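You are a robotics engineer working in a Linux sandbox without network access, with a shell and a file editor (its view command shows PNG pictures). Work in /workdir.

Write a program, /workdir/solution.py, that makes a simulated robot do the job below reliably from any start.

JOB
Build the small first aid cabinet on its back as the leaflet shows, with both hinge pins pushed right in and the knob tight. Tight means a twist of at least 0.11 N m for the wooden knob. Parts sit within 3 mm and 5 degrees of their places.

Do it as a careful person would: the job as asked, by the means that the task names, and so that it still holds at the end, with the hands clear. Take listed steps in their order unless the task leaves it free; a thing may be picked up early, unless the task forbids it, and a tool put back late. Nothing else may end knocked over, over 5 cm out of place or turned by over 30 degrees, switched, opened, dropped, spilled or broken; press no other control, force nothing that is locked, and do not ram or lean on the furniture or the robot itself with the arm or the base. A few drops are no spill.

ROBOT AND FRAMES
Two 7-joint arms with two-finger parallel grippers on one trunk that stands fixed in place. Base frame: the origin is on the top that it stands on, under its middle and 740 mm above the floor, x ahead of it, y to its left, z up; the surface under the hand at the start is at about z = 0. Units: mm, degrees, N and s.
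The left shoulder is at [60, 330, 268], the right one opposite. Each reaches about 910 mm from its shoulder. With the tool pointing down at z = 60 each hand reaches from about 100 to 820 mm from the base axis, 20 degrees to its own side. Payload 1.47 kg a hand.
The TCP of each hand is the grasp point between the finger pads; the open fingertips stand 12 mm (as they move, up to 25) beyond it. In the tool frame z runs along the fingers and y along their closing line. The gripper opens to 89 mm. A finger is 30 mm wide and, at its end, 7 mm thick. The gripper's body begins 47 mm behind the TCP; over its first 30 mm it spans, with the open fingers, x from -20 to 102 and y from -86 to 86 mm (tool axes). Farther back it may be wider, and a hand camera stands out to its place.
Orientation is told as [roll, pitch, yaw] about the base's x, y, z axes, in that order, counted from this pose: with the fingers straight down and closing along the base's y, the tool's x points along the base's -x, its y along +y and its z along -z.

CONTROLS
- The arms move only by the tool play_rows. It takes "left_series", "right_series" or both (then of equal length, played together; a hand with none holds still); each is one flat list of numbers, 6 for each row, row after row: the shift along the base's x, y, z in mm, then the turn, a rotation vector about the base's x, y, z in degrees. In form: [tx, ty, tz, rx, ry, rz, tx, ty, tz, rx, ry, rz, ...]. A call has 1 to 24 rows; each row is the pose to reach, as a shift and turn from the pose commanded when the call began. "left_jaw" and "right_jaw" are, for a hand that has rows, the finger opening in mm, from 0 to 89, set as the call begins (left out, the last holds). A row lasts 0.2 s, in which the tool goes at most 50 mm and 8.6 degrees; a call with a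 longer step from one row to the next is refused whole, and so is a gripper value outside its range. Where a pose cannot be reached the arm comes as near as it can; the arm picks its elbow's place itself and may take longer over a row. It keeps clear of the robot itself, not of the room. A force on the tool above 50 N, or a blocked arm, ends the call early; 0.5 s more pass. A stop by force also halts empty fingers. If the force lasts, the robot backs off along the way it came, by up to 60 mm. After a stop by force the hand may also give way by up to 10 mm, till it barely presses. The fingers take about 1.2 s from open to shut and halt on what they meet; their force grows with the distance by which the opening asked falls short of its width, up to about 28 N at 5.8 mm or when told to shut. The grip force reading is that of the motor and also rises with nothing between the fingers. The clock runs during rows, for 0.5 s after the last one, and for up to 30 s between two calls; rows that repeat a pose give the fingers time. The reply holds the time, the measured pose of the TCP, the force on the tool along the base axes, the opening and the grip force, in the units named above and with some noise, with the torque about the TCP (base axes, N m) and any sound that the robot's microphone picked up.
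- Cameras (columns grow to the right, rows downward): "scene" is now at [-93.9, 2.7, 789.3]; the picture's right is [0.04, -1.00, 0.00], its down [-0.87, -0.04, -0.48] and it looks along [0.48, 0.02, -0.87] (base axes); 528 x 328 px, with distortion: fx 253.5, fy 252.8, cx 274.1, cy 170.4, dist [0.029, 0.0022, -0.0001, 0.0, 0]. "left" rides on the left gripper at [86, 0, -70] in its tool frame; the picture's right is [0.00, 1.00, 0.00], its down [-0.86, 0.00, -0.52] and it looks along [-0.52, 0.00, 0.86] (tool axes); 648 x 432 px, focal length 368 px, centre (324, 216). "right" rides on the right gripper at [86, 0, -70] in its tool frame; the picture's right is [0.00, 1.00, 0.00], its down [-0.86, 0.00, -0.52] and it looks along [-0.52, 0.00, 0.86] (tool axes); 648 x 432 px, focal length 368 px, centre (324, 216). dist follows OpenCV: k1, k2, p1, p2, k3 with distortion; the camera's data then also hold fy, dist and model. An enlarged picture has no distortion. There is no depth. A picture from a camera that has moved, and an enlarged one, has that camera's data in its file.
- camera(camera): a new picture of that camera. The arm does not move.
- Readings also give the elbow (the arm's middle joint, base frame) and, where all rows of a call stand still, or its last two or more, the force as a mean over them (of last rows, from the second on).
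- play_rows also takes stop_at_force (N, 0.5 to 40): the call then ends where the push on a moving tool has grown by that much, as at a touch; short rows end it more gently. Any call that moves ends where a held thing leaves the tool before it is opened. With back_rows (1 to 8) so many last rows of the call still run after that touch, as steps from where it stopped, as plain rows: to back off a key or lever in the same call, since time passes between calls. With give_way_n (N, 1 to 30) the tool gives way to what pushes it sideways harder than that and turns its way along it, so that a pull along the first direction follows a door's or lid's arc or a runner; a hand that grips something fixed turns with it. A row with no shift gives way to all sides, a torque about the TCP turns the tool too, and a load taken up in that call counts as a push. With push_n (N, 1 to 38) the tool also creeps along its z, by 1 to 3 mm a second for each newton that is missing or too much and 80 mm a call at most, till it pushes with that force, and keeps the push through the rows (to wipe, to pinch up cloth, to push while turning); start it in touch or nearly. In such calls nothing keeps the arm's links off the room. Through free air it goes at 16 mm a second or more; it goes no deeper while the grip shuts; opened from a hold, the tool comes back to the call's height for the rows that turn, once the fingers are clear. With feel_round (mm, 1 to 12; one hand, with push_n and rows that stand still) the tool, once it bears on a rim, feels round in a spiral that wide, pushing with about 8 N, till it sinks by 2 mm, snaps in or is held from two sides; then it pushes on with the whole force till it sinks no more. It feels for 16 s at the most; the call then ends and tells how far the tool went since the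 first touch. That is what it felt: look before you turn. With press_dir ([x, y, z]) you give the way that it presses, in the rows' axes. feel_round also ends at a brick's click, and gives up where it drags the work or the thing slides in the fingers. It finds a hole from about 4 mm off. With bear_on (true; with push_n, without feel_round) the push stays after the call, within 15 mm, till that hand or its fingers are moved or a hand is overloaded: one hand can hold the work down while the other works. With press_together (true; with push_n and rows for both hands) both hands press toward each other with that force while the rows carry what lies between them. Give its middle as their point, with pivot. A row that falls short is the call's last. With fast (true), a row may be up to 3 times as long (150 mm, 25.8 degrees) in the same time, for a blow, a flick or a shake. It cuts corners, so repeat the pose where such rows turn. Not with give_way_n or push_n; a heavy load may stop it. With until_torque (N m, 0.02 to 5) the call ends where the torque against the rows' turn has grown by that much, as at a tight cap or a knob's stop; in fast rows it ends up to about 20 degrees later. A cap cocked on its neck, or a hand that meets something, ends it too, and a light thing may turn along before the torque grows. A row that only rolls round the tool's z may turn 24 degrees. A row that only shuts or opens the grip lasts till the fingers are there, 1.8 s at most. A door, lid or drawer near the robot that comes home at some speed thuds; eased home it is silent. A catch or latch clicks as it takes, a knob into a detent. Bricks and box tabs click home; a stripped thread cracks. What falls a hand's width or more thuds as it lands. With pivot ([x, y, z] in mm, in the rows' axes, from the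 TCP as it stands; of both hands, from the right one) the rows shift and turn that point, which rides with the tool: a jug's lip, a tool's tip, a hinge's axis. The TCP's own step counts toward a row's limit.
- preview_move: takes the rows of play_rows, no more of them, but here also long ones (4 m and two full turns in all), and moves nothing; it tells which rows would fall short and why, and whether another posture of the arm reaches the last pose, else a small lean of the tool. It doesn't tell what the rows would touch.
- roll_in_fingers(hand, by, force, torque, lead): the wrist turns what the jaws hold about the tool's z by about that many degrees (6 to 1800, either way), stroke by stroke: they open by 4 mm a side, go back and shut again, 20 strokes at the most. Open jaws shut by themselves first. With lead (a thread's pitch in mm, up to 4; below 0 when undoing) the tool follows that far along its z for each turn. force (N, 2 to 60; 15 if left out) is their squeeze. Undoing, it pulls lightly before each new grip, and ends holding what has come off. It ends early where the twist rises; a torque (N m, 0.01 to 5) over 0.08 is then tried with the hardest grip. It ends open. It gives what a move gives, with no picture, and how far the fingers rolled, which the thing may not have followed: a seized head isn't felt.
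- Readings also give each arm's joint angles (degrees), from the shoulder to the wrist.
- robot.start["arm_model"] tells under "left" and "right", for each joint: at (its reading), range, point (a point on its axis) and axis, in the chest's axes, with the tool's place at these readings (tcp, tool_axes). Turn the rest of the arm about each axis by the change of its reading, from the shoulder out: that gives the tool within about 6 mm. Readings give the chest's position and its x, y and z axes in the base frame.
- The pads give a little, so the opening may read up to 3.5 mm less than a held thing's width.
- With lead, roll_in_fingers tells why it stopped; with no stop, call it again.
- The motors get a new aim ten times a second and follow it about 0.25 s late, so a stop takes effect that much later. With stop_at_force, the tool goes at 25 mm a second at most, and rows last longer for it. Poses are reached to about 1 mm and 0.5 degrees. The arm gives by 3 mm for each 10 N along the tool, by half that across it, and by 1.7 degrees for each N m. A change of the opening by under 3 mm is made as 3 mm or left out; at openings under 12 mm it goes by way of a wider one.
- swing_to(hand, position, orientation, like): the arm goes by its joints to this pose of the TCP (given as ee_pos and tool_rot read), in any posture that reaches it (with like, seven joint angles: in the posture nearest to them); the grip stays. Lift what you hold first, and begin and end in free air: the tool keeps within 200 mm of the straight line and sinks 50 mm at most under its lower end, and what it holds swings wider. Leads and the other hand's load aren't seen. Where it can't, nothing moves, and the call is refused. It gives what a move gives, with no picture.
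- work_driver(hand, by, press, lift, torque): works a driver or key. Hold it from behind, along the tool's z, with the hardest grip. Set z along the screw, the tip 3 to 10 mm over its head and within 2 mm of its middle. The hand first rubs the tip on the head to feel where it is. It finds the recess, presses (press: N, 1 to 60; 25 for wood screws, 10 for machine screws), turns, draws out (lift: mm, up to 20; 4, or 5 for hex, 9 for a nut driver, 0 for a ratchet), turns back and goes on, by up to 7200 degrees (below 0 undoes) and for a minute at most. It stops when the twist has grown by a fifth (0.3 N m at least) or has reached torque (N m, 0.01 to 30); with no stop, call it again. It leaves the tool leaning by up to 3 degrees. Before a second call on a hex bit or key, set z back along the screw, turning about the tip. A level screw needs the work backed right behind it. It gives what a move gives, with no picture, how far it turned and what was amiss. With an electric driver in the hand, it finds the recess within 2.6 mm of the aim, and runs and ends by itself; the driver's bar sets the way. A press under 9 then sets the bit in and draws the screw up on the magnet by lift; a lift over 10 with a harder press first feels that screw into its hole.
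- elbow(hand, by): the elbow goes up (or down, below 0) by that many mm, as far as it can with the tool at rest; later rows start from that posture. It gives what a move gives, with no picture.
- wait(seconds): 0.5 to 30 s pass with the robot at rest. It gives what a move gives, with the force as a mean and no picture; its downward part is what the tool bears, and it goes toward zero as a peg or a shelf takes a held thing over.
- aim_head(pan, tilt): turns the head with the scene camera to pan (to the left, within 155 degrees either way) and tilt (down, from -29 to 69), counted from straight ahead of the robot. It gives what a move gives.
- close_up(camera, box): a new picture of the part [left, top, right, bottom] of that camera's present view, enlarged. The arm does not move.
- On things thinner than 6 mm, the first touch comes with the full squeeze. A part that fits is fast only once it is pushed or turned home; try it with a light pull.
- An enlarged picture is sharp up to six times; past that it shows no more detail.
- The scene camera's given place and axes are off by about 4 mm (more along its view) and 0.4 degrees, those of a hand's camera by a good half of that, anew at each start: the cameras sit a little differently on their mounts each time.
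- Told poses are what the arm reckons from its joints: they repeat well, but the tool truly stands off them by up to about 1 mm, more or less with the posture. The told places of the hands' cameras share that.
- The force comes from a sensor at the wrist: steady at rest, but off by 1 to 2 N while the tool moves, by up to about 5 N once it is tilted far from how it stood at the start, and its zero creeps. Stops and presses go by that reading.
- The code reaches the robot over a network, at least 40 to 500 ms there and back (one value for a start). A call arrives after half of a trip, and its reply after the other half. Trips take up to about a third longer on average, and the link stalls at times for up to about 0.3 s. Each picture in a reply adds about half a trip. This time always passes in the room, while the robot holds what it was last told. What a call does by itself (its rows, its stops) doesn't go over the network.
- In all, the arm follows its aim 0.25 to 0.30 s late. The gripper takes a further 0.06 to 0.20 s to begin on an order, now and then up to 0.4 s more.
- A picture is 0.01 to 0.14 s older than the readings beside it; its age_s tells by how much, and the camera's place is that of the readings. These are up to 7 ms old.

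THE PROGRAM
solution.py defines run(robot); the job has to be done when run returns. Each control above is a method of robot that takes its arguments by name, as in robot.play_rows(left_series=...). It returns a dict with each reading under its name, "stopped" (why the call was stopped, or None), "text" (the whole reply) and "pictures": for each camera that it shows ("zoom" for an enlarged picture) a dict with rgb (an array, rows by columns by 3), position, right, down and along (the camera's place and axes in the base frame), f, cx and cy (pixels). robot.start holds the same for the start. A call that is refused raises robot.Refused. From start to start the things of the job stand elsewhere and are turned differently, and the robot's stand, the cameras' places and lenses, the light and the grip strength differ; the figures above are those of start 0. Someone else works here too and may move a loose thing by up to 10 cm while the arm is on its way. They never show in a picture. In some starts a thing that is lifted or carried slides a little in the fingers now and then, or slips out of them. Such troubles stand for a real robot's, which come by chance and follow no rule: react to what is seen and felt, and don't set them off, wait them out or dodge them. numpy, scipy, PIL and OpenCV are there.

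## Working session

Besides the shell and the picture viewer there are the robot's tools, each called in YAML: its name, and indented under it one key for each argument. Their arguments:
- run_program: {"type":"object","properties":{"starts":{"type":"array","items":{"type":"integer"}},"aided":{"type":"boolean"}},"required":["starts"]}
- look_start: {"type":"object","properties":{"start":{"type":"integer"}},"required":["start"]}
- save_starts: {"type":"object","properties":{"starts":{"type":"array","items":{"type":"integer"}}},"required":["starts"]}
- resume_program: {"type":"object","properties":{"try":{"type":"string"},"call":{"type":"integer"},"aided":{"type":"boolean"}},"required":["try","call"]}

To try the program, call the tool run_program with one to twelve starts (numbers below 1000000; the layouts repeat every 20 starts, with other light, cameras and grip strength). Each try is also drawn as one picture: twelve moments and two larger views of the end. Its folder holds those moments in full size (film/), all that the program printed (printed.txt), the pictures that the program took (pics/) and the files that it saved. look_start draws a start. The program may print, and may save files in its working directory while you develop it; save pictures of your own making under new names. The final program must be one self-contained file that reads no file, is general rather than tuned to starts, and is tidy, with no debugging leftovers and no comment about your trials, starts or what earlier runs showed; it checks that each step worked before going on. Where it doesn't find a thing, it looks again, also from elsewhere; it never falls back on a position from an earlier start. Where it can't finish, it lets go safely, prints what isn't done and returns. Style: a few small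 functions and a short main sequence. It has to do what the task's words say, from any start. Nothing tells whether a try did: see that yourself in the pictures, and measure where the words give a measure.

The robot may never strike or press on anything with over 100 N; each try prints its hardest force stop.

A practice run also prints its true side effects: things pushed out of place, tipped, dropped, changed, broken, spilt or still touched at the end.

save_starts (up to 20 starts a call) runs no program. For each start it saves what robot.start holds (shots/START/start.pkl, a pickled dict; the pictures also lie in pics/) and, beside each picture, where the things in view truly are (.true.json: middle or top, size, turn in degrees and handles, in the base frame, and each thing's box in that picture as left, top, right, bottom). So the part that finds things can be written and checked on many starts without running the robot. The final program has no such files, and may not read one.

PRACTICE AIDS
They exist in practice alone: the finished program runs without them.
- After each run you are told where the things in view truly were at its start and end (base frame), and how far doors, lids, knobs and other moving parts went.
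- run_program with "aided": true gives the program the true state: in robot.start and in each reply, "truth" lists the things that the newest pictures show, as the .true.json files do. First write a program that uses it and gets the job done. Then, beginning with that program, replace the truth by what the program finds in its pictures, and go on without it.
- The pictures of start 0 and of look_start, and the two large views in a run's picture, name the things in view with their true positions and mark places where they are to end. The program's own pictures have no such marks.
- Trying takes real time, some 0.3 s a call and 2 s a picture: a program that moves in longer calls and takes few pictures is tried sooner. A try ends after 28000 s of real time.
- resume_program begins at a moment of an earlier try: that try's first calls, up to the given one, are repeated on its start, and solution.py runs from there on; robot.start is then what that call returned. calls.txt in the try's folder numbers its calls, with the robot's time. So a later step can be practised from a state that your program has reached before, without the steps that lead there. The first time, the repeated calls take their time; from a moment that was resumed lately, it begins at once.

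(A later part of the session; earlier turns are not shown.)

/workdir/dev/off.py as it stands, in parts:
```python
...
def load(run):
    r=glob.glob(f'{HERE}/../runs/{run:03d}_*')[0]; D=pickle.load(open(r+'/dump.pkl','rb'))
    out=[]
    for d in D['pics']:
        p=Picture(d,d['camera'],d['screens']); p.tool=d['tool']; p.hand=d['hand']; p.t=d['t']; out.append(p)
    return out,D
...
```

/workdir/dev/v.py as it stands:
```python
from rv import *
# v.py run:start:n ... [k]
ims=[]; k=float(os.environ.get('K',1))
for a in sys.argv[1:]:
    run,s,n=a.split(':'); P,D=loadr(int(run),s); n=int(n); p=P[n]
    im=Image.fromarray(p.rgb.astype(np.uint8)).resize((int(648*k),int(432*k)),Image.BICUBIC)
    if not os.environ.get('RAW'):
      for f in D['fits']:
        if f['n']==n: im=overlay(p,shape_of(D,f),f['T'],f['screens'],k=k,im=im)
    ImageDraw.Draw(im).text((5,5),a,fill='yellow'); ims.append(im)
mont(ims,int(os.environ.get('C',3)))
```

```bash
cd /workdir/dev; ./lg 40 31 1480 1700 | cut -c1-200 | head -70
```

```text
 1480.0 r n=1 {'right_jaw': 8.0} goal [301.9 134.7 104.9 0.1 0.3 -94.8] err [0.1 0.01 -0.1 0. 0. -0.] F [0.4 -0.2 -0.5] M [0.03 0.05 -0.01] w 7.9 q7 -19.0 
 1481.7 r n=5 goal [301.9 134.6 164.8 0.1 0.3 -94.8] err [0.09 0.21 -0.6 0. 0. -0.] F [0.1 0.2 -0.2] M [-0.03 0. -0.01] w 7.9 q7 -20.1 
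 1481.7 >> check right hinge pin
 1483.4 r n=1 {'right_jaw': 60.0} goal [302.1 134.5 164.2 0.1 0.3 -94.8] err [-0.01 0.1 -0.2 0. 0. -0.] F [0.1 0.1 -0.4] M [-0.02 0.01 -0.01] w 60.0 q7 -20.1 
 1485.1 r n=4 goal [361.99 129.48 184.1 0.1 0.3 -94.8] err [-0.09 -0.4 0.5 0. 0. -0.] F [0.2 0.1 -0.3] M [-0.03 0.02 -0.01] w 60.0 q7 -25.9 
 1485.1 PIC 146 right [361.6 129.6 184.6 0.1 0.3 -94.8]
 1485.1 FIT refit joined pic 146 moved [0.13 -0.49 -0.29 0.02 -0.02 0.22] like 0.69 -> [384.64 -47.18 11.62 0.02 -0.02 -94.44]
 1485.1 FIT check PIN pic 146 moved [-0.2 -1.35 0.01 0. -0. -0.06] like 0.95 -> [300.1 99.6 83.92 0. -0. 85.5]
 1485.1 LIKE PIN 146 0.99
 1486.4 r n=1 goal [361.6 129.6 190. 0.1 0.3 -94.8] err [-0.09 -0.11 -0.3 0. 0. 0.] F [0.4 -0.1 -0.3] M [0.01 0.05 -0.02] w 60.0 q7 -25.9 
 1491.3 r n=17 goal [310. -500. 300. 0. 0. -90.] err [-0.8 1.1 0.6 0.2 -0. -0.1] F [0.4 -0.1 -0.5] M [0.01 0.05 0.] w 60.0 q7 -97.0 
 1494.1 r n=3 goal [310. -500. 300. 0. 0. -90.] err [-0.8 0.8 0. 0.1 -0. -0.] F [0.2 0. -0.4] M [-0.01 0.03 -0.01] w 60.0 q7 -115.5 
 1494.1 >> find right knob
 1496.3 r n=1 {'right_jaw': 89.0} goal [310.8 -499.2 300. 0.1 0. -90.] err [1.5 -0.4 0.1 -0. 0.1 -0.] F [0.4 0.1 -0.4] M [-0.02 0.06 -0.01] w 88.8 q7 -115.7 
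 1499.3 r n=6 goal [479.68 -420.36 228.88 0. 21. -90.] err [-0.59 -1.08 1.08 -0.27 -0.2 0.19] F [0.2 -0.4 -0.6] M [0.09 0.01 0.] w 88.8 q7 -119.5 
 1501.3 r n=3 goal [479.68 -420.36 228.88 0. 21. -90.] err [0.5 0.12 -1.18 -0.09 0.3 -0.28] F [0.1 -0.1 -0.2] M [0.02 0.01 0.] w 88.8 q7 -119.7 
 1501.3 PIC 147 right [479.8 -420.4 227.6 -0.2 21.3 -90.3]
 1501.3 cand KNOB 147 0.98 [365.4 -496.1 30. -0. -0. -176.7]
 1501.3 cand KNOB 147 0.98 [365.4 -496.1 30. 0. 0. 3.3]
 1505.6 r n=13 goal [479.64 -419.68 228.88 0. 21. -180.] err [-0.74 0.42 0.38 -0.04 -0.1 0.09] F [0.4 0. -0.3] M [0.01 0.03 -0.01] w 88.8 q7 -21.3 
 1506.9 r n=3 goal [479.64 -419.68 228.88 0. 21. -180.] err [0.76 -0.98 -0.75 0.07 -0.1 -0.19] F [0.2 0. -0.1] M [0. 0.02 -0.01] w 88.8 q7 -20.7 
 1506.9 PIC 148 right [479.2 -418.7 227.9 0. 20.9 179.8]
 1506.9 cand KNOB 148 0.91 [365.6 -496. 30. -0. 0. 91.7]
 1506.9 cand KNOB 148 0.91 [365.6 -496. 30. 0. -0. -88.3]
 1506.9 >> take right knob
 1511.3 r n=14 goal [365.56 -476.01 190. 0. 0. -90.] err [0.69 -0.26 0.8 0.1 0.1 0.5] F [0.3 -0.1 -0.3] M [0.01 0.05 -0.01] w 88.8 q7 -110.6 
 1513.0 r n=5 goal [365.56 -476.01 104.04 0. 0. -90.] err [-0.51 0.14 -0.34 0.3 0.1 -0.1] F [0.2 0. -0.2] M [-0.01 0.02 0.] w 88.8 q7 -111.1 
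 1514.8 r n=1 {'right_jaw': 40.0} goal [365.7 -475.5 103.7 0.3 0.1 -90.1] err [0.1 0. 0.1 -0. -0. 0.] F [0.1 0.1 -0.1] M [-0.03 0.01 -0.01] w 40.1 q7 -111.1 
 1514.8 PIC 149 right [365.7 -475.6 103.8 0.3 0.1 -90.1]
 1514.8 FIT straddle KNOB pic 149 moved [-0.58 0.08 0.05 -0. -0. -0.] like 0.98 -> [365.48 -496.58 30.09 -0. -0. 90.]
 1516.3 r n=3 goal [365.48 -496.58 94.09 0. 0. -90.] err [0.42 0.32 0.11 -0.3 -0.3 -0.1] F [0.2 0.2 -0.2] M [-0.03 0.03 -0.02] w 40.1 q7 -113.9 
 1519.4 r n=12 touch=6 goal [365.8 -497. 39.2 -0.3 -0.3 -90.1] err [-0.1 -0.2 -0. 0. 0. 0.] F [0.5 -0.1 -0.1] M [0. 0.07 -0.01] w 40.1 q7 -117.7 
 1520.8 r n=1 {'right_jaw': 0.0} goal [365.48 -496.58 39.09 0. 0. -90.] err [0.12 0.02 0.11 -0.2 0.2 -0.1] F [0.1 0. -0.2] M [-0.01 0. -0.01] w 0.0 q7 -118.8 
 1522.3 r n=1 {'right_jaw': 40.0} goal [365.5 -496.7 39.2 -0.2 0.2 -90.1] err [-0. 0.2 0. 0.3 -0.1 -0.] F [0.3 0.1 -0.4] M [-0.02 0.03 -0.01] w 40.1 q7 -119.0 
 1522.3 TROUBLE the fingers missed the knob
 1523.9 r n=4 goal [365.7 -496.7 190. 0.1 0.1 -90.1] err [-0.2 -0.4 -0.5 0.1 0. 0.] F [-0.1 0.1 -0.5] M [-0.03 -0.03 -0.02] w 40.1 q7 -112.4 
 1525.4 r n=4 goal [310. -500. 300. 0. 0. -90.] err [0.3 0.4 -0.1 0. 0.1 -0.1] F [0.2 0.1 -0.9] M [-0.02 0.02 -0.01] w 40.1 q7 -115.0 
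 1526.7 r n=3 goal [310. -500. 300. 0. 0. -90.] err [0.4 0.8 0.1 -0.2 0.1 0.] F [0.5 0.1 -0.4] M [-0.02 0.06 -0.01] w 40.1 q7 -115.0 
 1528.2 r n=1 {'right_jaw': 89.0} goal [310.8 -500.4 300.1 -0.2 0.1 -90.] err [-0.2 -1.3 -0.1 -0. -0. -0.] F [0.3 0.1 -0.5] M [-0.02 0.04 -0.01] w 88.8 q7 -115.0 
 1532.5 r n=13 goal [384.29 -26.51 405.92 0. 21. -90.] err [0.01 1.11 0.2 -0.07 -0.2 0.19] F [0.3 -0.2 -0.2] M [0.04 0.03 0.01] w 88.8 q7 -65.1 
 1535.5 r n=3 goal [384.29 -26.51 405.92 0. 21. -90.] err [-0.44 -0.59 -0.29 0.11 0.3 -0.28] F [0.3 -0.2 -0.2] M [0.04 0.04 0.] w 88.8 q7 -64.9 
 1535.5 PIC 150 right [383.7 -26. 405.8 0. 21.3 -90.3]
 1535.5 cand joined 150 0.72 [385.1 -46.9 89.8 0. 0. -94.4]
 1535.5 cand joined 150 0.66 [385.1 -46.9 89.8 -0. -0. 85.6]
 1535.5 >> find right knob
 1540.5 r n=1 {'right_jaw': 89.0} goal [383.7 -26. 405.8 0. 21.3 -90.3] err [0.06 0. 0.13 0. -0. 0.] F [0.2 -0.2 -0.1] M [0.03 0.02 0.] w 88.8 q7 -64.9 
 1545.1 r n=13 goal [479.64 -419.68 228.88 0. 21. -180.] err [0.42 0.42 -0.14 -0.01 -0.2 0.28] F [0.4 0. -0.4] M [-0.01 0.03 -0.01] w 88.8 q7 -27.6 
 1546.4 r n=3 goal [479.64 -419.68 228.88 0. 21. -180.] err [-0.42 -0.78 0.93 0.24 -0.2 -0.09] F [0.3 -0.3 -0.2] M [0.03 0.02 0.] w 88.8 q7 -26.7 
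 1546.4 PIC 151 right [479.7 -418.9 229.9 0.2 20.8 179.9]
 1550.6 r n=13 goal [479.68 -530.36 228.88 -0. 21. -90.] err [0.64 -0.48 -0.16 0. 0.1 0.] F [0.2 -0.1 -0.3] M [0.03 0.02 0.] w 88.8 q7 -130.6 
 1551.9 r n=3 goal [479.68 -530.36 228.88 0. 21. -90.] err [-0.71 0.82 0.29 0.04 0.1 -0.09] F [0.2 0.1 -0.5] M [0.02 0.01 0.] w 88.8 q7 -130.2 
 1551.9 PIC 152 right [480.5 -529.8 229.4 0. 21.1 -90.1]
 1551.9 cand KNOB 152 0.74 [437.5 -535.4 30. -0. -0. 57.3]
 1551.9 cand KNOB 152 0.74 [437.5 -535.4 30. 0. 0. -122.7]
 1554.6 r n=6 goal [479.68 -310.36 228.88 0. 21. -90.] err [0.37 0.22 0.27 -0.07 -0.1 0.19] F [0.4 -0.2 -0.4] M [0.06 0.03 0.01] w 88.8 q7 -108.8 
 1556.0 r n=3 goal [479.68 -310.36 228.88 0. 21. -90.] err [0.6 -0.18 -0.6 -0.07 0.1 0.19] F [0.2 -0.3 -0.4] M [0.06 0.01 0.01] w 88.8 q7 -109.0 
 1556.0 PIC 153 right [479.5 -310.7 228.1 0. 21.1 -89.8]
 1560.2 r n=13 goal [589.64 -419.68 228.88 0. 21. -180.] err [-0.37 -0.48 0.52 0.01 0.1 -0.28] F [0.4 0. 0.] M [-0.01 0.04 0.] w 88.8 q7 -15.0 
 1561.6 r n=3 goal [589.64 -419.68 228.88 0. 21. -180.] err [0.12 -0.18 -0.47 -0.03 0.1 -0.19] F [0. 0.2 -0.2] M [-0.03 -0.02 -0.01] w 88.8 q7 -15.1 
 1561.6 PIC 154 right [589.7 -419.5 228.4 -0.1 21.1 179.8]
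 1561.6 cand KNOB 154 0.58 [441.1 -530.3 30. -0. -0. -62.1]
 1561.6 cand KNOB 154 0.58 [441.1 -530.3 30. 0. 0. 117.9]
 1564.7 r n=7 goal [399.52 -420.03 228.88 -0. 21. -135.] err [0.46 -0.88 -0.02 0.09 -0.1 0.28] F [0.2 0. -0.1] M [0.01 0.01 0.] w 88.8 q7 -81.2 
 1566.0 r n=3 goal [399.52 -420.03 228.88 0. 21. -135.] err [-0.29 0.25 0.34 -0.04 -0.2 0.09] F [0.3 -0.3 -0.2] M [0.05 0.02 0.01] w 88.8 q7 -81.0 
 1566.0 PIC 155 right [399.8 -420.1 229.3 0. 20.8 -134.9]
 1566.0 cand KNOB 155 0.65 [434.9 -530.1 30. 0. -0. -62.1]
 1566.0 cand KNOB 155 0.65 [434.9 -530.1 30. -0. 0. 117.9]
 1568.8 r n=6 goal [559.52 -580.03 228.88 0. 21. -135.] err [0.2 1.8 -0.54 -0.1 -0.1 -0.] F [1. -0.4 -0.2] M [0.05 0.08 0.03] w 88.8 q7 -91.8 
 1570.1 r n=3 goal [559.52 -580.03 228.88 0. 21. -135.] err [-0.5 -1.02 0.9 0.21 -0. -0.28] F [0.2 -0.4 -0.4] M [0.07 0.01 0.02] w 88.8 q7 -91.6 
 1570.1 PIC 156 right [558.9 -579.2 229.9 0.1 21. -135.3]
```

```bash
cd /workdir/dev; W=170 ./lg 40 20 1290 1331 'offset|r n=|TROUBLE|INHAND|refit' | head -70; grep -n "TROUBLE" /workdir/runs/040_start20/log.txt | head -20
```

```text
 1293.7 r n=23 touch=4 goal [313.84 -59.51 137.46 -0.12 -0.1 -144.39] err [0.35 0.23 0.84 -0.08 0.3 -0.21] F [-0.3 0.7 -0.6] M [-0.08 -0.04 -0.01] w 12.0 q7 9.9 
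 1296.3 r n=10 touch=4 goal [314.27 -48.8 137.73 0. -0.1 -92.11] err [0.1 0.03 -0.33 0.2 -0. 0.11] F [-0.1 0.9 -0.9] M [-0.1 -0.02 0.01] w 12.0 q7 -40.2 
 1302.3 r n=23 touch=4 goal [304.54 80.38 137.58 0.09 -0.1 -92.06] err [-0.71 -0.17 0.12 0.11 -0. -0.04] F [-0.1 1. -0.9] M [-0.12 -0.03 -0.01] w 11.6 q7 -27.1 
 1307.6 r n=20 touch=4 goal [296.11 192.03 137.73 0. -0.1 -92.11] err [0.34 -0.1 -0.13 0.2 -0. 0.01] F [-0.1 1.1 -0.8] M [-0.15 -0.01 -0.01] w 11.6 q7 -19.4 
 1308.4 r n=1 {'right_jaw': 0.0} goal [296. 191.7 137.6 0.2 -0.1 -92.1] err [0.2 0.11 -0. -0. 0. -0.] F [-0.1 1. -0.8] M [-0.13 -0.02 0.] w 11.6 q7 -19.4 
 1310.0 r n=5 goal [296.88 213.5 145.56 0.2 -0.1 -92.1] err [0.02 -0.48 -0.06 -0. 0. -0.] F [-0.1 0.7 -1.] M [-0.08 -0.03 0.] w 11.6 q7 -18.5 
 1310.0 INHAND hinge pin 130 [-12. 0.4 -0.2] tilt 13
 1310.0 FIT refit joined pic 130 moved [0.13 -0.47 -0.11 0.01 -0.01 0.22] like 0.86 -> [387.11 39.94 11.3 0.01 -0.01 -91.88]
 1312.2 r n=7 goal [296.84 249.19 137.6 0.2 -0.1 -91.88] err [-0.02 0.47 0.5 -0. -0. -0.22] F [-0.1 0.6 -0.9] M [-0.07 -0.03 0.] w 11.6 q7 -16.9 
 1315.0 r n=6 touch=5 goal [296.78 244.53 103.73 0. -0.1 -91.88] err [-0.37 0.01 -0.23 -0.4 -0.2 0.28] F [-0.4 0.9 -0.9] M [-0.1 -0.05 -0.01] w 11.6 q7 -17.5 
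 1315.0 offset hinge pin [43.3 0.04 -0.17 0.4 0.2 0.28] feed
 1316.4 r n=4 touch=3.5 goal [296.64 239.9 103.5 -0.4 -0.3 -91.6] err [0.11 -0.13 -0.1 -0. 0. 0.] F [0.1 1.2 -0.9] M [-0.13 0. 0.01] w 11.6 q7 -17.7 
 1316.4 INHAND hinge pin 131 [-11.2 0.5 -0.2] tilt 13
 1316.4 FIT refit joined pic 131 moved [-0.04 -0. -0.07 -0. -0. 0.] like 0.83 -> [387.11 39.98 11.34 -0. -0. -91.88]
 1316.4 offset hinge pin [38.16 0.18 -0.27 0.4 0.2 0.28] feed
 1318.3 r n=4 touch=3.5 goal [296.34 234.8 103.4 -0.4 -0.3 -91.6] err [-0.39 -0.16 1.2 -0. -0.1 -0.] F [0. 1.4 0.6] M [-0.19 -0.01 0.01] w 11.6 q7 -17.8 STOP4 by as much 
 1318.3 INHAND hinge pin 132 [-11.6 0.2 -0.4] tilt 13
 1318.3 FIT refit joined pic 132 moved [-0.02 -0. 0.06 -0. 0. 0.] like 0.89 -> [387.11 40. 11.47 -0. 0. -91.88]
 1318.3 offset hinge pin [33.5 0.32 0.97 0.4 0.3 0.28] feed
 1319.9 r n=4 touch=3.5 goal [296.04 230.2 104.6 -0.4 -0.4 -91.6] err [-0.7 0.14 0.31 0. 0.1 0.] F [0.2 0.9 -0.4] M [-0.13 -0.02 0.02] w 11.6 q7 -18.0 
 1319.9 INHAND hinge pin 133 [-11.3 0.2 0.3] tilt 13
 1319.9 FIT refit joined pic 133 moved [-0.14 -0. 0.01 0. 0. -0.] like 0.91 -> [387.12 40.14 11.42 0. 0. -91.88]
 1319.9 offset hinge pin [29.09 0.18 1.23 0.4 0.2 0.28] feed
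 1321.4 r n=4 touch=3.5 goal [296.04 225.9 104.9 -0.4 -0.3 -91.6] err [0.42 -0.43 0.29 -0. 0. 0.] F [-0.1 1.2 -0.6] M [-0.16 -0.04 0.02] w 11.6 q7 -18.2 
 1321.4 INHAND hinge pin 134 [-11.9 -0.4 0.] tilt 13
 1321.4 FIT refit joined pic 134 moved [0.3 -0. 0.05 0. 0. 0.] like 0.92 -> [387.11 39.84 11.46 0. 0. -91.88]
 1321.4 offset hinge pin [23.98 0.6 1.53 0.4 0.2 0.28] feed
 1323.0 r n=4 touch=3.5 goal [295.44 220.5 105.2 -0.4 -0.3 -91.6] err [-0.8 0.14 0.01 -0. 0. 0.] F [0.3 1.2 -0.3] M [-0.14 -0.01 0.02] w 11.6 q7 -18.3 
 1323.0 INHAND hinge pin 135 [-11.8 0.6 0.] tilt 13
 1323.0 FIT refit joined pic 135 moved [-0.04 0. 0.05 0. 0. -0.] like 0.94 -> [387.11 39.88 11.46 0. 0. -91.88]
 1323.0 offset hinge pin [19.74 0.47 1.53 0.4 0.2 0.28] feed
 1324.6 r n=4 touch=3.5 goal [295.44 216.3 105.2 -0.4 -0.3 -91.6] err [0.5 -0.12 -0.4 -0. 0. 0.] F [0.7 1.5 -0.8] M [-0.11 0.03 0.01] w 11.6 q7 -18.5 
 1324.6 INHAND hinge pin 136 [-11.2 0.3 0.4] tilt 13
 1324.6 FIT refit joined pic 136 moved [0.12 0. 0.03 0. 0. -0.] like 0.95 -> [387.11 39.75 11.44 0. 0. -91.88]
 1324.6 offset hinge pin [14.36 0.59 1.13 0.4 0.2 0.28] feed
 1325.9 r n=4 touch=3.5 goal [295.14 210.8 104.8 -0.4 -0.3 -91.6] err [-4.49 -0.36 0.22 -0. 0. 0.] F [0.2 0.9 -1.] M [-0.11 0.03 0.01] w 11.6 q7 -18.5 STOP3 by as much as
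 1325.9 INHAND hinge pin 137 [-11.7 -0.1 0.2] tilt 13
 1325.9 FIT refit joined pic 137 moved [0.29 -0. 0.2 -0. 0.01 0.] like 0.95 -> [387.1 39.46 11.61 -0. 0.01 -91.88]
 1325.9 offset hinge pin [14.13 0.97 1.33 0.4 0.2 0.28] feed
 1328.3 r n=8 touch=15 goal [296.01 249.15 105. -0.4 -0.3 -91.6] err [-0.08 0.99 -0.49 -0. 0. 0.] F [0.2 0.8 -0.8] M [-0.1 0.04 0.01] w 11.6 q7 -17.3 
 1330.5 r n=8 touch=15 goal [297. 249.2 138.37 -0.4 -0.3 -91.6] err [0.51 -0.39 0.23 -0. 0. 0.] F [0. 0.9 -0.8] M [-0.1 0. 0.01] w 11.6 q7 -17.4 
746:  863.7 TROUBLE no hand can bring the rail from where it lies
791:  935.6 TROUBLE no hand can bring the rail from where it lies
1250: 1433.1 TROUBLE the pin does not go in
1391: 1629.9 TROUBLE the hinge pin is not in its place
1518: 1789.3 TROUBLE the hinge pin is not in its place
1566: 1859.5 TROUBLE no hand can bring the hinge pin from where it lies
1598: 1902.5 TROUBLE no hand can bring the hinge pin from where it lies
1618: 1934.5 TROUBLE no hand can bring the hinge pin from where it lies
1663: 1995.2 TROUBLE no hand can bring the hinge pin from where it lies
1691: 2037.5 TROUBLE no hand can bring the hinge pin from where it lies
1692: 2037.5 TROUBLE no hand can bring the hinge pin from where it lies
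```

```bash
cd /workdir/dev; K=1 C=3 RAW=1 python3 v.py 40:31:149 40:31:151 40:31:152; python3 - <<'E'
import pickle
d=pickle.load(open('/workdir/runs/040_start31/dump.pkl','rb'))
for n in range(147,160):
    p=d['pics'][n]
    for x in p['truth'] or []:
        if 'knob' in x['name']: print(n,p['t'],x)
E
```

```text
147 1501.3 {'name': 'wooden knob', 'centre': [365.0, -497.0, 15.0], 'size': [30.0, 30.0, 30.0], 'yaw': -84.0, 'tilt': 0, 'foot_top_z': [0.0, 30.0]}
147 1501.3 {'name': 'red knob', 'centre': [305.0, 465.0, 16.0], 'size': [32.0, 32.0, 31.0], 'yaw': -90.0, 'tilt': 0, 'foot_top_z': [0.0, 31.0]}
148 1506.9 {'name': 'wooden knob', 'centre': [365.0, -497.0, 15.0], 'size': [30.0, 30.0, 30.0], 'yaw': -84.0, 'tilt': 0, 'foot_top_z': [0.0, 30.0]}
148 1506.9 {'name': 'red knob', 'centre': [305.0, 465.0, 16.0], 'size': [32.0, 32.0, 31.0], 'yaw': -90.0, 'tilt': 0, 'foot_top_z': [0.0, 31.0]}
149 1514.8 {'name': 'wooden knob', 'centre': [365.0, -497.0, 15.0], 'size': [30.0, 30.0, 30.0], 'yaw': -84.0, 'tilt': 0, 'foot_top_z': [0.0, 30.0]}
149 1514.8 {'name': 'red knob', 'centre': [305.0, 465.0, 16.0], 'size': [32.0, 32.0, 31.0], 'yaw': -90.0, 'tilt': 0, 'foot_top_z': [0.0, 31.0]}
150 1535.5 {'name': 'wooden knob', 'centre': [433.0, -537.0, 13.0], 'size': [30.0, 30.0, 30.0], 'yaw': -106.0, 'tilt': 69, 'foot_top_z': [-12.0, 38.0]}
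150 1535.5 {'name': 'red knob', 'centre': [305.0, 465.0, 16.0], 'size': [32.0, 32.0, 31.0], 'yaw': -90.0, 'tilt': 0, 'foot_top_z': [0.0, 31.0]}
151 1546.4 {'name': 'wooden knob', 'centre': [433.0, -537.0, 13.0], 'size': [30.0, 30.0, 30.0], 'yaw': -106.0, 'tilt': 69, 'foot_top_z': [-12.0, 38.0]}
151 1546.4 {'name': 'red knob', 'centre': [305.0, 465.0, 16.0], 'size': [32.0, 32.0, 31.0], 'yaw': -90.0, 'tilt': 0, 'foot_top_z': [0.0, 31.0]}
152 1551.9 {'name': 'wooden knob', 'centre': [433.0, -537.0, 13.0], 'size': [30.0, 30.0, 30.0], 'yaw': -106.0, 'tilt': 69, 'foot_top_z': [-12.0, 38.0]}
152 1551.9 {'name': 'red knob', 'centre': [305.0, 465.0, 16.0], 'size': [32.0, 32.0, 31.0], 'yaw': -90.0, 'tilt': 0, 'foot_top_z': [0.0, 31.0]}
153 1556.0 {'name': 'wooden knob', 'centre': [433.0, -537.0, 13.0], 'size': [30.0, 30.0, 30.0], 'yaw': -106.0, 'tilt': 69, 'foot_top_z': [-12.0, 38.0]}
153 1556.0 {'name': 'red knob', 'centre': [305.0, 465.0, 16.0], 'size': [32.0, 32.0, 31.0], 'yaw': -90.0, 'tilt': 0, 'foot_top_z': [0.0, 31.0]}
154 1561.6 {'name': 'wooden knob', 'centre': [433.0, -537.0, 13.0], 'size': [30.0, 30.0, 30.0], 'yaw': -106.0, 'tilt': 69, 'foot_top_z': [-12.0, 38.0]}
154 1561.6 {'name': 'red knob', 'centre': [305.0, 465.0, 16.0], 'size': [32.0, 32.0, 31.0], 'yaw': -90.0, 'tilt': 0, 'foot_top_z': [0.0, 31.0]}
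155 1566.0 {'name': 'wooden knob', 'centre': [433.0, -537.0, 13.0], 'size': [30.0, 30.0, 30.0], 'yaw': -106.0, 'tilt': 69, 'foot_top_z': [-12.0, 38.0]}
155 1566.0 {'name': 'red knob', 'centre': [305.0, 465.0, 16.0], 'size': [32.0, 32.0, 31.0], 'yaw': -90.0, 'tilt': 0, 'foot_top_z': [0.0, 31.0]}
156 1570.1 {'name': 'wooden knob', 'centre': [433.0, -537.0, 13.0], 'size': [30.0, 30.0, 30.0], 'yaw': -106.0, 'tilt': 69, 'foot_top_z': [-12.0, 38.0]}
156 1570.1 {'name': 'red knob', 'centre': [305.0, 465.0, 16.0], 'size': [32.0, 32.0, 31.0], 'yaw': -90.0, 'tilt': 0, 'foot_top_z': [0.0, 31.0]}
157 1576.6 {'name': 'wooden knob', 'centre': [433.0, -537.0, 13.0], 'size': [30.0, 30.0, 30.0], 'yaw': -106.0, 'tilt': 69, 'foot_top_z': [-12.0, 38.0]}
157 1576.6 {'name': 'red knob', 'centre': [305.0, 465.0, 16.0], 'size': [32.0, 32.0, 31.0], 'yaw': -90.0, 'tilt': 0, 'foot_top_z': [0.0, 31.0]}
158 1596.0 {'name': 'wooden knob', 'centre': [436.0, -541.0, 13.0], 'size': [30.0, 30.0, 30.0], 'yaw': -85.0, 'tilt': 69, 'foot_top_z': [-12.0, 38.0]}
158 1596.0 {'name': 'red knob', 'centre': [305.0, 465.0, 16.0], 'size': [32.0, 32.0, 31.0], 'yaw': -90.0, 'tilt': 0, 'foot_top_z': [0.0, 31.0]}
159 1609.9 {'name': 'wooden knob', 'centre': [436.0, -541.0, 13.0], 'size': [30.0, 30.0, 30.0], 'yaw': -85.0, 'tilt': 69, 'foot_top_z': [-12.0, 38.0]}
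159 1609.9 {'name': 'red knob', 'centre': [305.0, 465.0, 16.0], 'size': [32.0, 32.0, 31.0], 'yaw': -90.0, 'tilt': 0, 'foot_top_z': [0.0, 31.0]}
```

```bash
cd /workdir/runs; grep -H "TROUBLE" 0[2-4]*/log.txt | grep -E "missed|not where|slipped|beside" | sed 's/\/log.txt://' | awk '{$3="";print}' | cut -c1-110 | tail -70
```

```text
034_start14 1487.7  the rail is not where it was seen
034_start14 2632.2  the rail is not where it was seen
034_start14 2632.2  the rail is not where it was seen
034_start15 652.6  the rail slipped out of the fingers
034_start15 775.2  the rail slipped out of the fingers
034_start15 1033.7  the door slipped out of the fingers
034_start15 1304.4  the hinge pin slipped out of the fingers
034_start15 1356.3  the fingers missed the hinge pin
034_start15 1786.7  the fingers met something beside the hinge pin
034_start15 1796.0  the fingers met something beside the hinge pin
034_start15 1805.4  the fingers met something beside the hinge pin
034_start15 1815.7  the fingers met something beside the hinge pin
034_start15 1825.5  the fingers met something beside the hinge pin
034_start15 1847.1  the fingers met something beside the hinge pin
034_start15 1860.5  the hinge pin slipped out of the fingers
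034_start15 2359.7  the fingers met something beside the hinge pin
034_start15 2378.3  the fingers met something beside the hinge pin
034_start15 2388.0  the fingers met something beside the hinge pin
034_start15 2399.2  the fingers met something beside the hinge pin
034_start15 2566.3  the fingers met something beside the hinge pin
034_start15 2585.6  the fingers met something beside the hinge pin
034_start15 2595.2  the fingers met something beside the hinge pin
034_start18 757.2  the rail slipped out of the fingers
034_start18 990.0  the rail slipped out of the fingers
034_start18 1354.3  the rail is not where it was seen
035_start16 1463.9  the hinge pin is not where it was seen
035_start16 2669.9  the fingers met something beside the hinge pin
035_start16 2692.7  the hinge pin is not where it was seen
035_start20 609.1  the fingers missed the rail
035_start20 1437.1  the hinge pin is not where it was seen
035_start20 1477.0  the fingers met something beside the hinge pin
035_start20 1485.8  the fingers met something beside the hinge pin
035_start20 1500.0  the fingers met something beside the hinge pin
035_start20 1508.9  the fingers met something beside the hinge pin
035_start20 1514.5  the hinge pin is not where it was seen
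035_start23 1522.4  the fingers met something beside the hinge pin
035_start23 1532.2  the fingers met something beside the hinge pin
035_start23 1537.3  the hinge pin is not where it was seen
035_start23 1596.0  the fingers met something beside the hinge pin
035_start23 1605.6  the fingers met something beside the hinge pin
035_start23 1614.5  the fingers met something beside the hinge pin
035_start23 1877.0  the fingers missed the knob
035_start8 823.8  the rail slipped out of the fingers
039_start20 126.3  the rail slipped out of the fingers
039_start20 217.0  the fingers missed the rail
039_start20 244.0  the fingers missed the rail
039_start29 232.9  the fingers missed the rail
039_start29 258.2  the fingers missed the rail
039_start29 343.2  the fingers missed the rail
040_start27 1233.7  the fingers met something beside the hinge pin
040_start31 1064.1  the fingers met something beside the rail
040_start31 1522.3  the fingers missed the knob
040_start31 1585.1  the fingers missed the knob
040_start31 1643.3  the fingers met something beside the knob
040_start31 1659.0  the fingers met something beside the knob
040_start31 1674.6  the fingers met something beside the knob
040_start31 1685.7  the knob is not where it was seen
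040_start31 1789.7  the fingers missed the knob
040_start31 1850.7  the fingers missed the knob
040_start31 1916.9  the knob is not where it was seen
040_start31 2000.9  the fingers missed the knob
040_start31 2069.2  the fingers missed the knob
040_start31 2069.2  the fingers missed the knob
040_start32 927.6  the fingers missed the rail
040_start32 1063.4  the fingers missed the rail
040_start32 1135.5  the fingers missed the rail
040_start32 1225.5  the fingers missed the rail
040_start32 1425.2  the rail is not where it was seen
040_start32 1425.2  the rail is not where it was seen
040_start33 827.9  the fingers met something beside the rail
```

```bash
cd /workdir/runs; ls -d 0[23]*_* 04*_* | tr '\n' ' '; echo; cat > /tmp/jumps.py <<'E'
import pickle,glob,sys,numpy as np,os
for d in sorted(glob.glob('/workdir/runs/0[234]*_start*')):
    if not os.path.exists(d+'/dump.pkl'): continue
    try: D=pickle.load(open(d+'/dump.pkl','rb'))
    except Exception as e: continue
    P=[p for p in D['pics'] if p.get('truth')]
    if len(P)<60: continue
    out=[]
    for a,b in zip(P,P[1:]):
        for x in a['truth']:
            nm=x['name']
            same=[y for y in b['truth'] if y['name']==nm]; prev=[y for y in a['truth'] if y['name']==nm]
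            if not same or len(same)!=len(prev): continue
            if any(p['part'] and p['part'].split()[-1] in nm for p in (a,b)): continue
            dd=[np.linalg.norm(np.subtract(y['centre'],x['centre'])) for y in same]
            if 15<min(dd):
                new=[y for y in same if min(np.linalg.norm(np.subtract(y['centre'],z['centre'])) for z in prev)>15]
                if new and abs(new[0]['centre'][2]-x['centre'][2])<8 and np.linalg.norm(np.subtract(new[0]['centre'],x['centre']))<130 and new[0]['centre'][2]<45:
                    out.append(f"{a['t']:.0f}-{b['t']:.0f} {nm} {x['centre']}->{new[0]['centre']} tilt {new[0]['tilt']}")
    print(os.path.basename(d),len(P),*out[:3],sep=' | ')
E
python3 /tmp/jumps.py | cut -c1-260
```

```text
020_start0 020_start9 021_start0 021_start19 021_start3 021_start9 022_start0 023_start0 024_start0 024_start19 024_start3 024_start9 025_start0 026_start0 027_start0 027_start1 027_start11 027_start13 027_start17 027_start18 027_start19 027_start2 027_start3 027_start4 027_start6 027_start9 028_start0 028_start17 028_start4 028_start9 029_start0 029_start1 029_start11 029_start17 029_start19 029_start4 029_start6 029_start9 030_start0 030_start1 030_start11 030_start17 030_start19 030_start4 030_start6 030_start9 031_start11 031_start5 032_start11 033_start10 033_start11 033_start12 033_start14 033_start15 033_start18 033_start19 033_start7 034_start12 034_start14 034_start15 034_start18 035_start16 035_start20 035_start21 035_start22 035_start23 035_start24 035_start26 035_start29 035_start31 035_start8 036_start16 037_start19 037_start29 037_start31 038_start19 038_start29 038_start31 039_start20 039_start29 040_start16 040_start20 040_start25 040_start27 040_start28 040_start29 040_start30 040_start31 040_start32 040_start33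 
020_start0 | 93
020_start9 | 64
021_start19 | 87
021_start3 | 90
021_start9 | 91 | 862-867 guard rail [143.0, 31.0, 6.0]->[171.0, 125.0, 6.0] tilt 0
024_start0 | 64
024_start19 | 76
024_start9 | 106
027_start0 | 63
027_start1 | 71
027_start11 | 130
027_start13 | 176 | 811-827 guard rail [223.0, 0.0, 6.0]->[165.0, -22.0, 6.0] tilt 0
027_start17 | 63 | 487-498 guard rail [141.0, -16.0, 6.0]->[153.0, 71.0, 6.0] tilt 0
027_start19 | 100
027_start2 | 167
027_start3 | 82
027_start4 | 82 | 730-745 guard rail [146.0, -47.0, 6.0]->[204.0, 2.0, 6.0] tilt 0 | 888-902 guard rail [228.0, -58.0, 6.0]->[244.0, -59.0, 6.0] tilt 0
027_start9 | 61
028_start0 | 278 | 1634-1651 guard rail [254.0, 74.0, 6.0]->[206.0, 76.0, 6.0] tilt 0
028_start17 | 185
028_start4 | 147 | 1209-1230 guard rail [224.0, -59.0, 6.0]->[180.0, -58.0, 6.0] tilt 0
028_start9 | 264 | 183-189 cabinet back panel [366.0, 46.0, 6.0]->[355.0, 3.0, 6.0] tilt 0 | 189-191 cabinet back panel [355.0, 3.0, 6.0]->[352.0, -14.0, 6.0] tilt 0
030_start0 | 208 | 970-986 guard rail [265.0, 73.0, 6.0]->[244.0, 75.0, 6.0] tilt 0 | 994-1011 guard rail [244.0, 75.0, 6.0]->[196.0, 77.0, 6.0] tilt 0
030_start1 | 216 | 709-726 guard rail [263.0, -50.0, 6.0]->[217.0, -59.0, 6.0] tilt 0 | 1895-1911 wooden knob [497.0, -523.0, 15.0]->[487.0, -589.0, 15.0] tilt 90
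030_start11 | 111 | 774-792 guard rail [250.0, -52.0, 6.0]->[233.0, -52.0, 6.0] tilt 0 | 800-817 guard rail [233.0, -52.0, 6.0]->[187.0, -52.0, 6.0] tilt 0
030_start17 | 134
030_start19 | 129
030_start4 | 256 | 702-721 guard rail [145.0, -48.0, 6.0]->[174.0, 15.0, 6.0] tilt 0 | 1666-1696 wooden knob [591.0, -489.0, 15.0]->[529.0, -548.0, 15.0] tilt 90
030_start6 | 218 | 1330-1341 grooved shelf [391.0, 79.0, 41.0]->[393.0, 64.0, 41.0] tilt 6 | 1330-1341 grooved shelf [410.0, -3.0, 41.0]->[393.0, 64.0, 41.0] tilt 6 | 1330-1341 divider [400.0, 38.0, 37.0]->[402.0, 23.0, 40.0] tilt 5
030_start9 | 244 | 675-693 guard rail [239.0, 28.0, 6.0]->[191.0, 25.0, 6.0] tilt 0 | 1415-1422 cabinet back panel [366.0, 31.0, 6.0]->[362.0, 59.0, 6.0] tilt 0 | 1415-1422 grooved shelf [370.0, -14.0, 41.0]->[362.0, 17.0, 41.0] tilt 1
031_start11 | 112
031_start5 | 151 | 845-866 guard rail [244.0, -39.0, 6.0]->[197.0, -45.0, 6.0] tilt 0
033_start10 | 143
033_start11 | 482 | 824-841 guard rail [247.0, -52.0, 6.0]->[233.0, 32.0, 6.0] tilt 0
033_start12 | 225 | 760-784 guard rail [239.0, 48.0, 6.0]->[191.0, 51.0, 6.0] tilt 0
033_start14 | 116 | 597-618 guard rail [158.0, -70.0, 6.0]->[98.0, -51.0, 6.0] tilt 0
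033_start15 | 145 | 1174-1198 guard rail [150.0, -81.0, 6.0]->[78.0, -16.0, 6.0] tilt 0
033_start18 | 139 | 778-801 guard rail [245.0, 36.0, 6.0]->[197.0, 36.0, 6.0] tilt 0
033_start19 | 150 | 926-952 guard rail [170.0, -52.0, 6.0]->[124.0, -59.0, 6.0] tilt 0
033_start7 | 157
034_start12 | 125 | 734-760 guard rail [165.0, 119.0, 6.0]->[205.0, 188.0, 6.0] tilt 0 | 960-979 guard rail [239.0, 48.0, 6.0]->[222.0, 50.0, 6.0] tilt 0 | 1042-1062 guard rail [197.0, -58.0, 6.0]->[181.0, -60.0, 6.0] tilt 0
034_start14 | 391 | 755-788 guard rail [179.0, 126.0, 6.0]->[247.0, 20.0, 6.0] tilt 0
034_start15 | 372 | 761-788 guard rail [178.0, 103.0, 6.0]->[198.0, 84.0, 6.0] tilt 0 | 907-927 guard rail [242.0, 36.0, 6.0]->[209.0, 33.0, 6.0] tilt 0 | 1852-1879 hinge pin [220.0, -181.0, 5.0]->[275.0, -181.0, 5.0] tilt 13
034_start18 | 190 | 742-771 guard rail [170.0, -32.0, 6.0]->[210.0, -4.0, 6.0] tilt 0 | 919-940 guard rail [237.0, 36.0, 6.0]->[189.0, 37.0, 6.0] tilt 0
035_start16 | 357
035_start20 | 220 | 602-621 guard rail [135.0, -24.0, 6.0]->[98.0, -100.0, 6.0] tilt 0 | 1018-1038 guard rail [247.0, 75.0, 6.0]->[199.0, 76.0, 6.0] tilt 0
035_start21 | 144 | 787-816 guard rail [263.0, -49.0, 6.0]->[216.0, -59.0, 6.0] tilt 0
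035_start22 | 146
035_start23 | 212 | 737-760 guard rail [200.0, -75.0, 6.0]->[154.0, -75.0, 6.0] tilt 0 | 935-956 guard rail [227.0, -37.0, 6.0]->[179.0, -39.0, 6.0] tilt 0 | 1869-1889 wooden knob [505.0, -426.0, 15.0]->[444.0, -467.0, 15.0] tilt 0
035_start24 | 147
035_start26 | 140
035_start29 | 155 | 976-996 guard rail [228.0, 28.0, 6.0]->[180.0, 26.0, 6.0] tilt 0
035_start31 | 101
035_start8 | 145
040_start16 | 144
040_start20 | 224 | 853-884 guard rail [265.0, 73.0, 6.0]->[243.0, 74.0, 6.0] tilt 0 | 925-957 guard rail [243.0, 74.0, 6.0]->[206.0, 75.0, 6.0] tilt 0
040_start25 | 143 | 1023-1054 guard rail [244.0, -39.0, 6.0]->[210.0, -43.0, 6.0] tilt 0
040_start27 | 141
040_start28 | 139
040_start29 | 147 | 847-878 guard rail [239.0, 28.0, 6.0]->[215.0, 27.0, 6.0] tilt 0 | 919-950 guard rail [215.0, 27.0, 6.0]->[180.0, 24.0, 6.0] tilt 0
040_start30 | 143
040_start31 | 212 | 994-1029 guard rail [247.0, -51.0, 6.0]->[214.0, -53.0, 6.0] tilt 0 | 1515-1536 wooden knob [365.0, -497.0, 15.0]->[433.0, -537.0, 13.0] tilt 69
040_start32 | 146 | 1218-1242 guard rail [234.0, 47.0, 8.0]->[260.0, -24.0, 6.0] tilt 0
040_start33 | 143
```

```bash
cd /workdir/dev; W=170 ./lg 40 20 1000 1290 'check DOOR|check PIN|offset hinge|offset None' | head -40; for s in 16 25 27 28 29 30 31 33; do echo "== $s"; grep -E "check DOOR" /workdir/runs/040_start$s/log.txt | cut -c1-100; grep -E "offset (hinge pin|None).*feed" /workdir/runs/040_start$s/log.txt | sed 's/  */ /g; s/\[ /[/' | awk '{ if ($3=="None") printf "(%s) ", $4; else printf "%s/%s/%s ", $5,$6,$7}' | tr -d '['; echo; done; K=2 C=2 python3 v.py 40:20:130 40:20:137
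```

```text
 1127.4 FIT check DOOR pic 112 moved [-0.27 0.05 -0.14 -0. -0.23 -0.03] like 0.87 -> [387.45 39.13 89.27 -0. -0.23 -91.5]
 1196.1 offset hinge pin [43.18 -0.09 0.11 -0.1 -0.1 0.23] feed
 1197.5 offset hinge pin [36.78 -0.07 0.81 -0.1 -0.1 0.23] feed
 1199.0 offset hinge pin [32.46 0.49 0.51 -0.1 -0.1 0.23] feed
 1200.6 offset hinge pin [26.47 -0.6 0.74 -0. 0. 0.13] feed
 1202.1 offset hinge pin [22.14 -0.17 0.64 -0.1 0. 0.13] feed
 1203.7 offset hinge pin [17.22 0.23 0.51 -0.1 -0.1 0.22] feed
 1205.2 offset hinge pin [13.37 -0.26 0.31 -0.1 -0.1 0.02] feed
 1206.8 offset hinge pin [8.32 -0.11 0.01 -0.1 -0.1 0.03] feed
 1208.3 offset hinge pin [4.37 -0.46 -0.02 -0.1 -0.2 0.13] feed
 1217.7 offset None [9.19 -0.18 -0.56 -0.1 -0.1 0.13] feed
 1219.1 offset None [4.9 -0. -0.51 -0.1 -0. 0.13] feed
 1221.0 offset None [0.32 -0.43 0.29 -0.1 -0. 0.14] feed
 1222.3 offset None [0.86 -0.43 0.19 -0.1 -0. 0.14] feed
 1229.8 FIT check PIN pic 127 moved [-0.18 0.91 -0.18 0. 0.01 -0.02] like 0.57 -> [286.42 -96.14 83.23 0. 0.01 -92.13]
== 16
 1041.8   FIT check DOOR pic 106 moved [-0.53 -0.2   1.07  0.01 -0.31 -0.06] like 0.77 -> [392.8   3
43.03/-0.28/-0.41 37.94/0.14/-0.31 36.14/0.1/-0.11 35.45/0.29/-0.11 43.13/0.13/1.38 37.51/-0.19/2.18 32.98/-0.23/1.55 27.69/-0.32/1.28 22.55/0./1.58 17.37/-0.37/1.18 12.64/-0.28/1.38 8.55/-0.26/1.18 3.09/-0.11/1.28 (8.64) (3.58) (0.18) (0.54) 43.01/-0.84/0.29 39.14/-0.62/0.09 33.76/-0.69/0.79 28.58/-0.16/0.82 23.94/-0.45/0.79 18.47/-0.33/0.79 12.85/-0.47/0.89 8.42/-0.32/0.89 3.82/-0.42/0.99 (8.49) (3.29) (-2.75) 
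== 25
 1226.4   FIT check DOOR pic 109 moved [ 0.32 -0.01  0.1   0.01 -0.11 -0.05] like 0.87 -> [382.58  -
43.17/0.54/-0.19 38.1/0.09/-0.49 32.58/0.62/0.24 27.64/1.13/-0.19 22.13/0.66/0.14 17.81/0.41/0.24 12.47/0.47/0.24 7.59/1.26/0.14 3.05/1.1/0.21 (8.06) (3.54) (-0.72) (0.33) 42.36/0.15/-0.12 37.77/-0.38/-0.25 28.63/-0.32/-0.25 24.48/0.12/-0.02 19.75/-0.08/-0.02 14.79/-0.32/0.08 9.67/-0.18/0.08 5.54/-0.47/0.05 0.35/-0.41/0.08 (5.68) (0.43) (-4.1) 
== 27
 1199.2   FIT check DOOR pic 105 moved [ 0.3   0.09 -0.42  0.   -0.32 -0.15] like 0.84 -> [393.02  3
43.23/0.04/-0.43 38.28/0.58/0.17 32.92/0.07/-0.23 28.02/0.39/-0.33 23.65/0.01/-0.63 18.22/-0.26/-0.47 13.65/-0.18/-0.43 8.11/-0.38/-0.51 2.92/-0.19/-0.53 (7.52) (4.12) (0.35) (1.32) 43.35/-0.05/-1.27 37.78/0.17/-0.6 32.57/0.16/-0.3 27.89/0.04/-0.8 22.08/0.15/-0.9 17.76/0.21/-0.7 12.63/0.22/-0.6 7.94/0.12/-0.77 2.33/0.56/-0.8 (7.49) (2.66) (-1.) (-0.66) 
== 28
  957.6   FIT check DOOR pic 104 moved [-0.37  0.    0.25 -0.01 -0.25 -0.1 ] like 0.81 -> [374.56  3
43.2/0.47/-0.17 37.87/0.19/-0.07 33.03/0.22/0.13 27.66/0.28/0.33 22.97/-0.2/-0.07 18.22/0.25/-0.17 12.69/0.11/0.13 7.96/-0.06/0.13 3.13/0.02/-0.27 (7.79) (3.19) (0.42) (0.56) 42.94/0.8/-0.24 38.28/0.33/-0.34 32.95/0.7/-0.44 28.38/0.83/-0.41 23.33/0.97/-0.24 17.79/1.09/-0.41 13.1/0.59/-0.14 8.08/0.37/-0.04 3.28/0.6/-0.34 (8.03) (3.96) (-0.79) (-1.05) 
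== 29
 1163.7   FIT check DOOR pic 112 moved [-0.77  0.06 -0.5  -0.   -0.33 -0.05] like 0.81 -> [366.02  4
42.51/0.3/0.28 38.04/0.34/0.18 32.8/0.81/-0.32 27.48/0.46/-0.02 22.88/0.28/-0.02 17.98/0.05/0.05 13.82/0.31/-0.12 9.09/0.48/0.12 4.13/0.37/-0.12 (9.22) (4.5) (1.58) (1.82) 43.48/0.32/-0.1 37.16/0.15/-0.66 32.31/-0.2/-0.6 27.82/-0.08/-0.8 23.21/0.64/-0.36 17.54/0.08/-0.5 12.91/0./-0.36 7.99/0.38/-0.3 2.66/0.51/-0.4 (7.1) (-0.71) (-4.18) 
== 30
 1108.4   FIT check DOOR pic 108 moved [-0.98  0.08  0.52 -0.   -0.28  0.02] like 0.84 -> [385.04  1
42.78/0.41/0. 38.25/-0.23/-0.4 33.28/0.32/0.23 29.17/0.48/0.43 23.95/0.04/0.2 18.38/0.4/0.4 13.47/0.15/0.3 9.16/0.52/0.2 4.19/0.02/0.4 (9.15) (4.91) (0.07) (0.05) 43.11/0.1/-0.08 38.28/0.64/-0.02 33.26/0.88/0.42 28.12/0.73/0.02 22.93/0.37/-0.08 18.77/0.53/-0.02 12.99/0.22/0.22 9.05/0.84/0.22 3.16/0.68/0.42 (8.12) (4.65) (0.35) (-0.5) 
== 31
 1234.3   FIT check DOOR pic 115 moved [-0.53  0.    0.05 -0.   -0.14  0.09] like 0.82 -> [385.94 -4
43.31/-0.09/-0.53 37.61/0.3/0.27 32.81/0.31/-0.13 28.18/0.43/-0.33 22.46/0.58/-0.23 18.04/0.15/-0.23 13.43/0.33/-0.43 7.97/-0.2/-0.13 3.33/0.27/-0.13 (8.82) (3.47) (0.45) (1.46) 43.53/-0.01/0.59 37.99/0.36/0.19 33.38/0.2/0.26 28.03/0.58/0.09 23./0.27/0.29 17.76/0.35/0.09 13./0.36/0.09 7.62/0.34/-0.01 2.75/0.44/-0.01 (7.82) (2.84) (-0.42) (-0.69) 
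== 33
 1042.6   FIT check DOOR pic 108 moved [-0.24 -0.1   0.87  0.01 -0.27 -0.04] like 0.85 -> [404.85 -6
43.47/0.24/0.34 38.62/0.47/0.14 32.95/0.06/0.44 27.92/0.28/0.44 22.92/0.24/0.54 17.97/0.24/0.44 12.92/0.2/0.44 7.89/0.2/0.34 2.99/-0.09/0.64 (8.31) (3.48) (-0.8) (-0.38) 43.14/0.1/0.37 38.23/-0.72/0.07 33.01/-0.25/0.17 28.18/-0.43/0.4 22.38/-0.35/0.47 17.68/-0.48/0.57 12.99/-0.7/0.27 8.38/-0.63/0.27 2.77/-0.51/0.07 (7.57) (2.67) (-0.32) (-0.13) 
```

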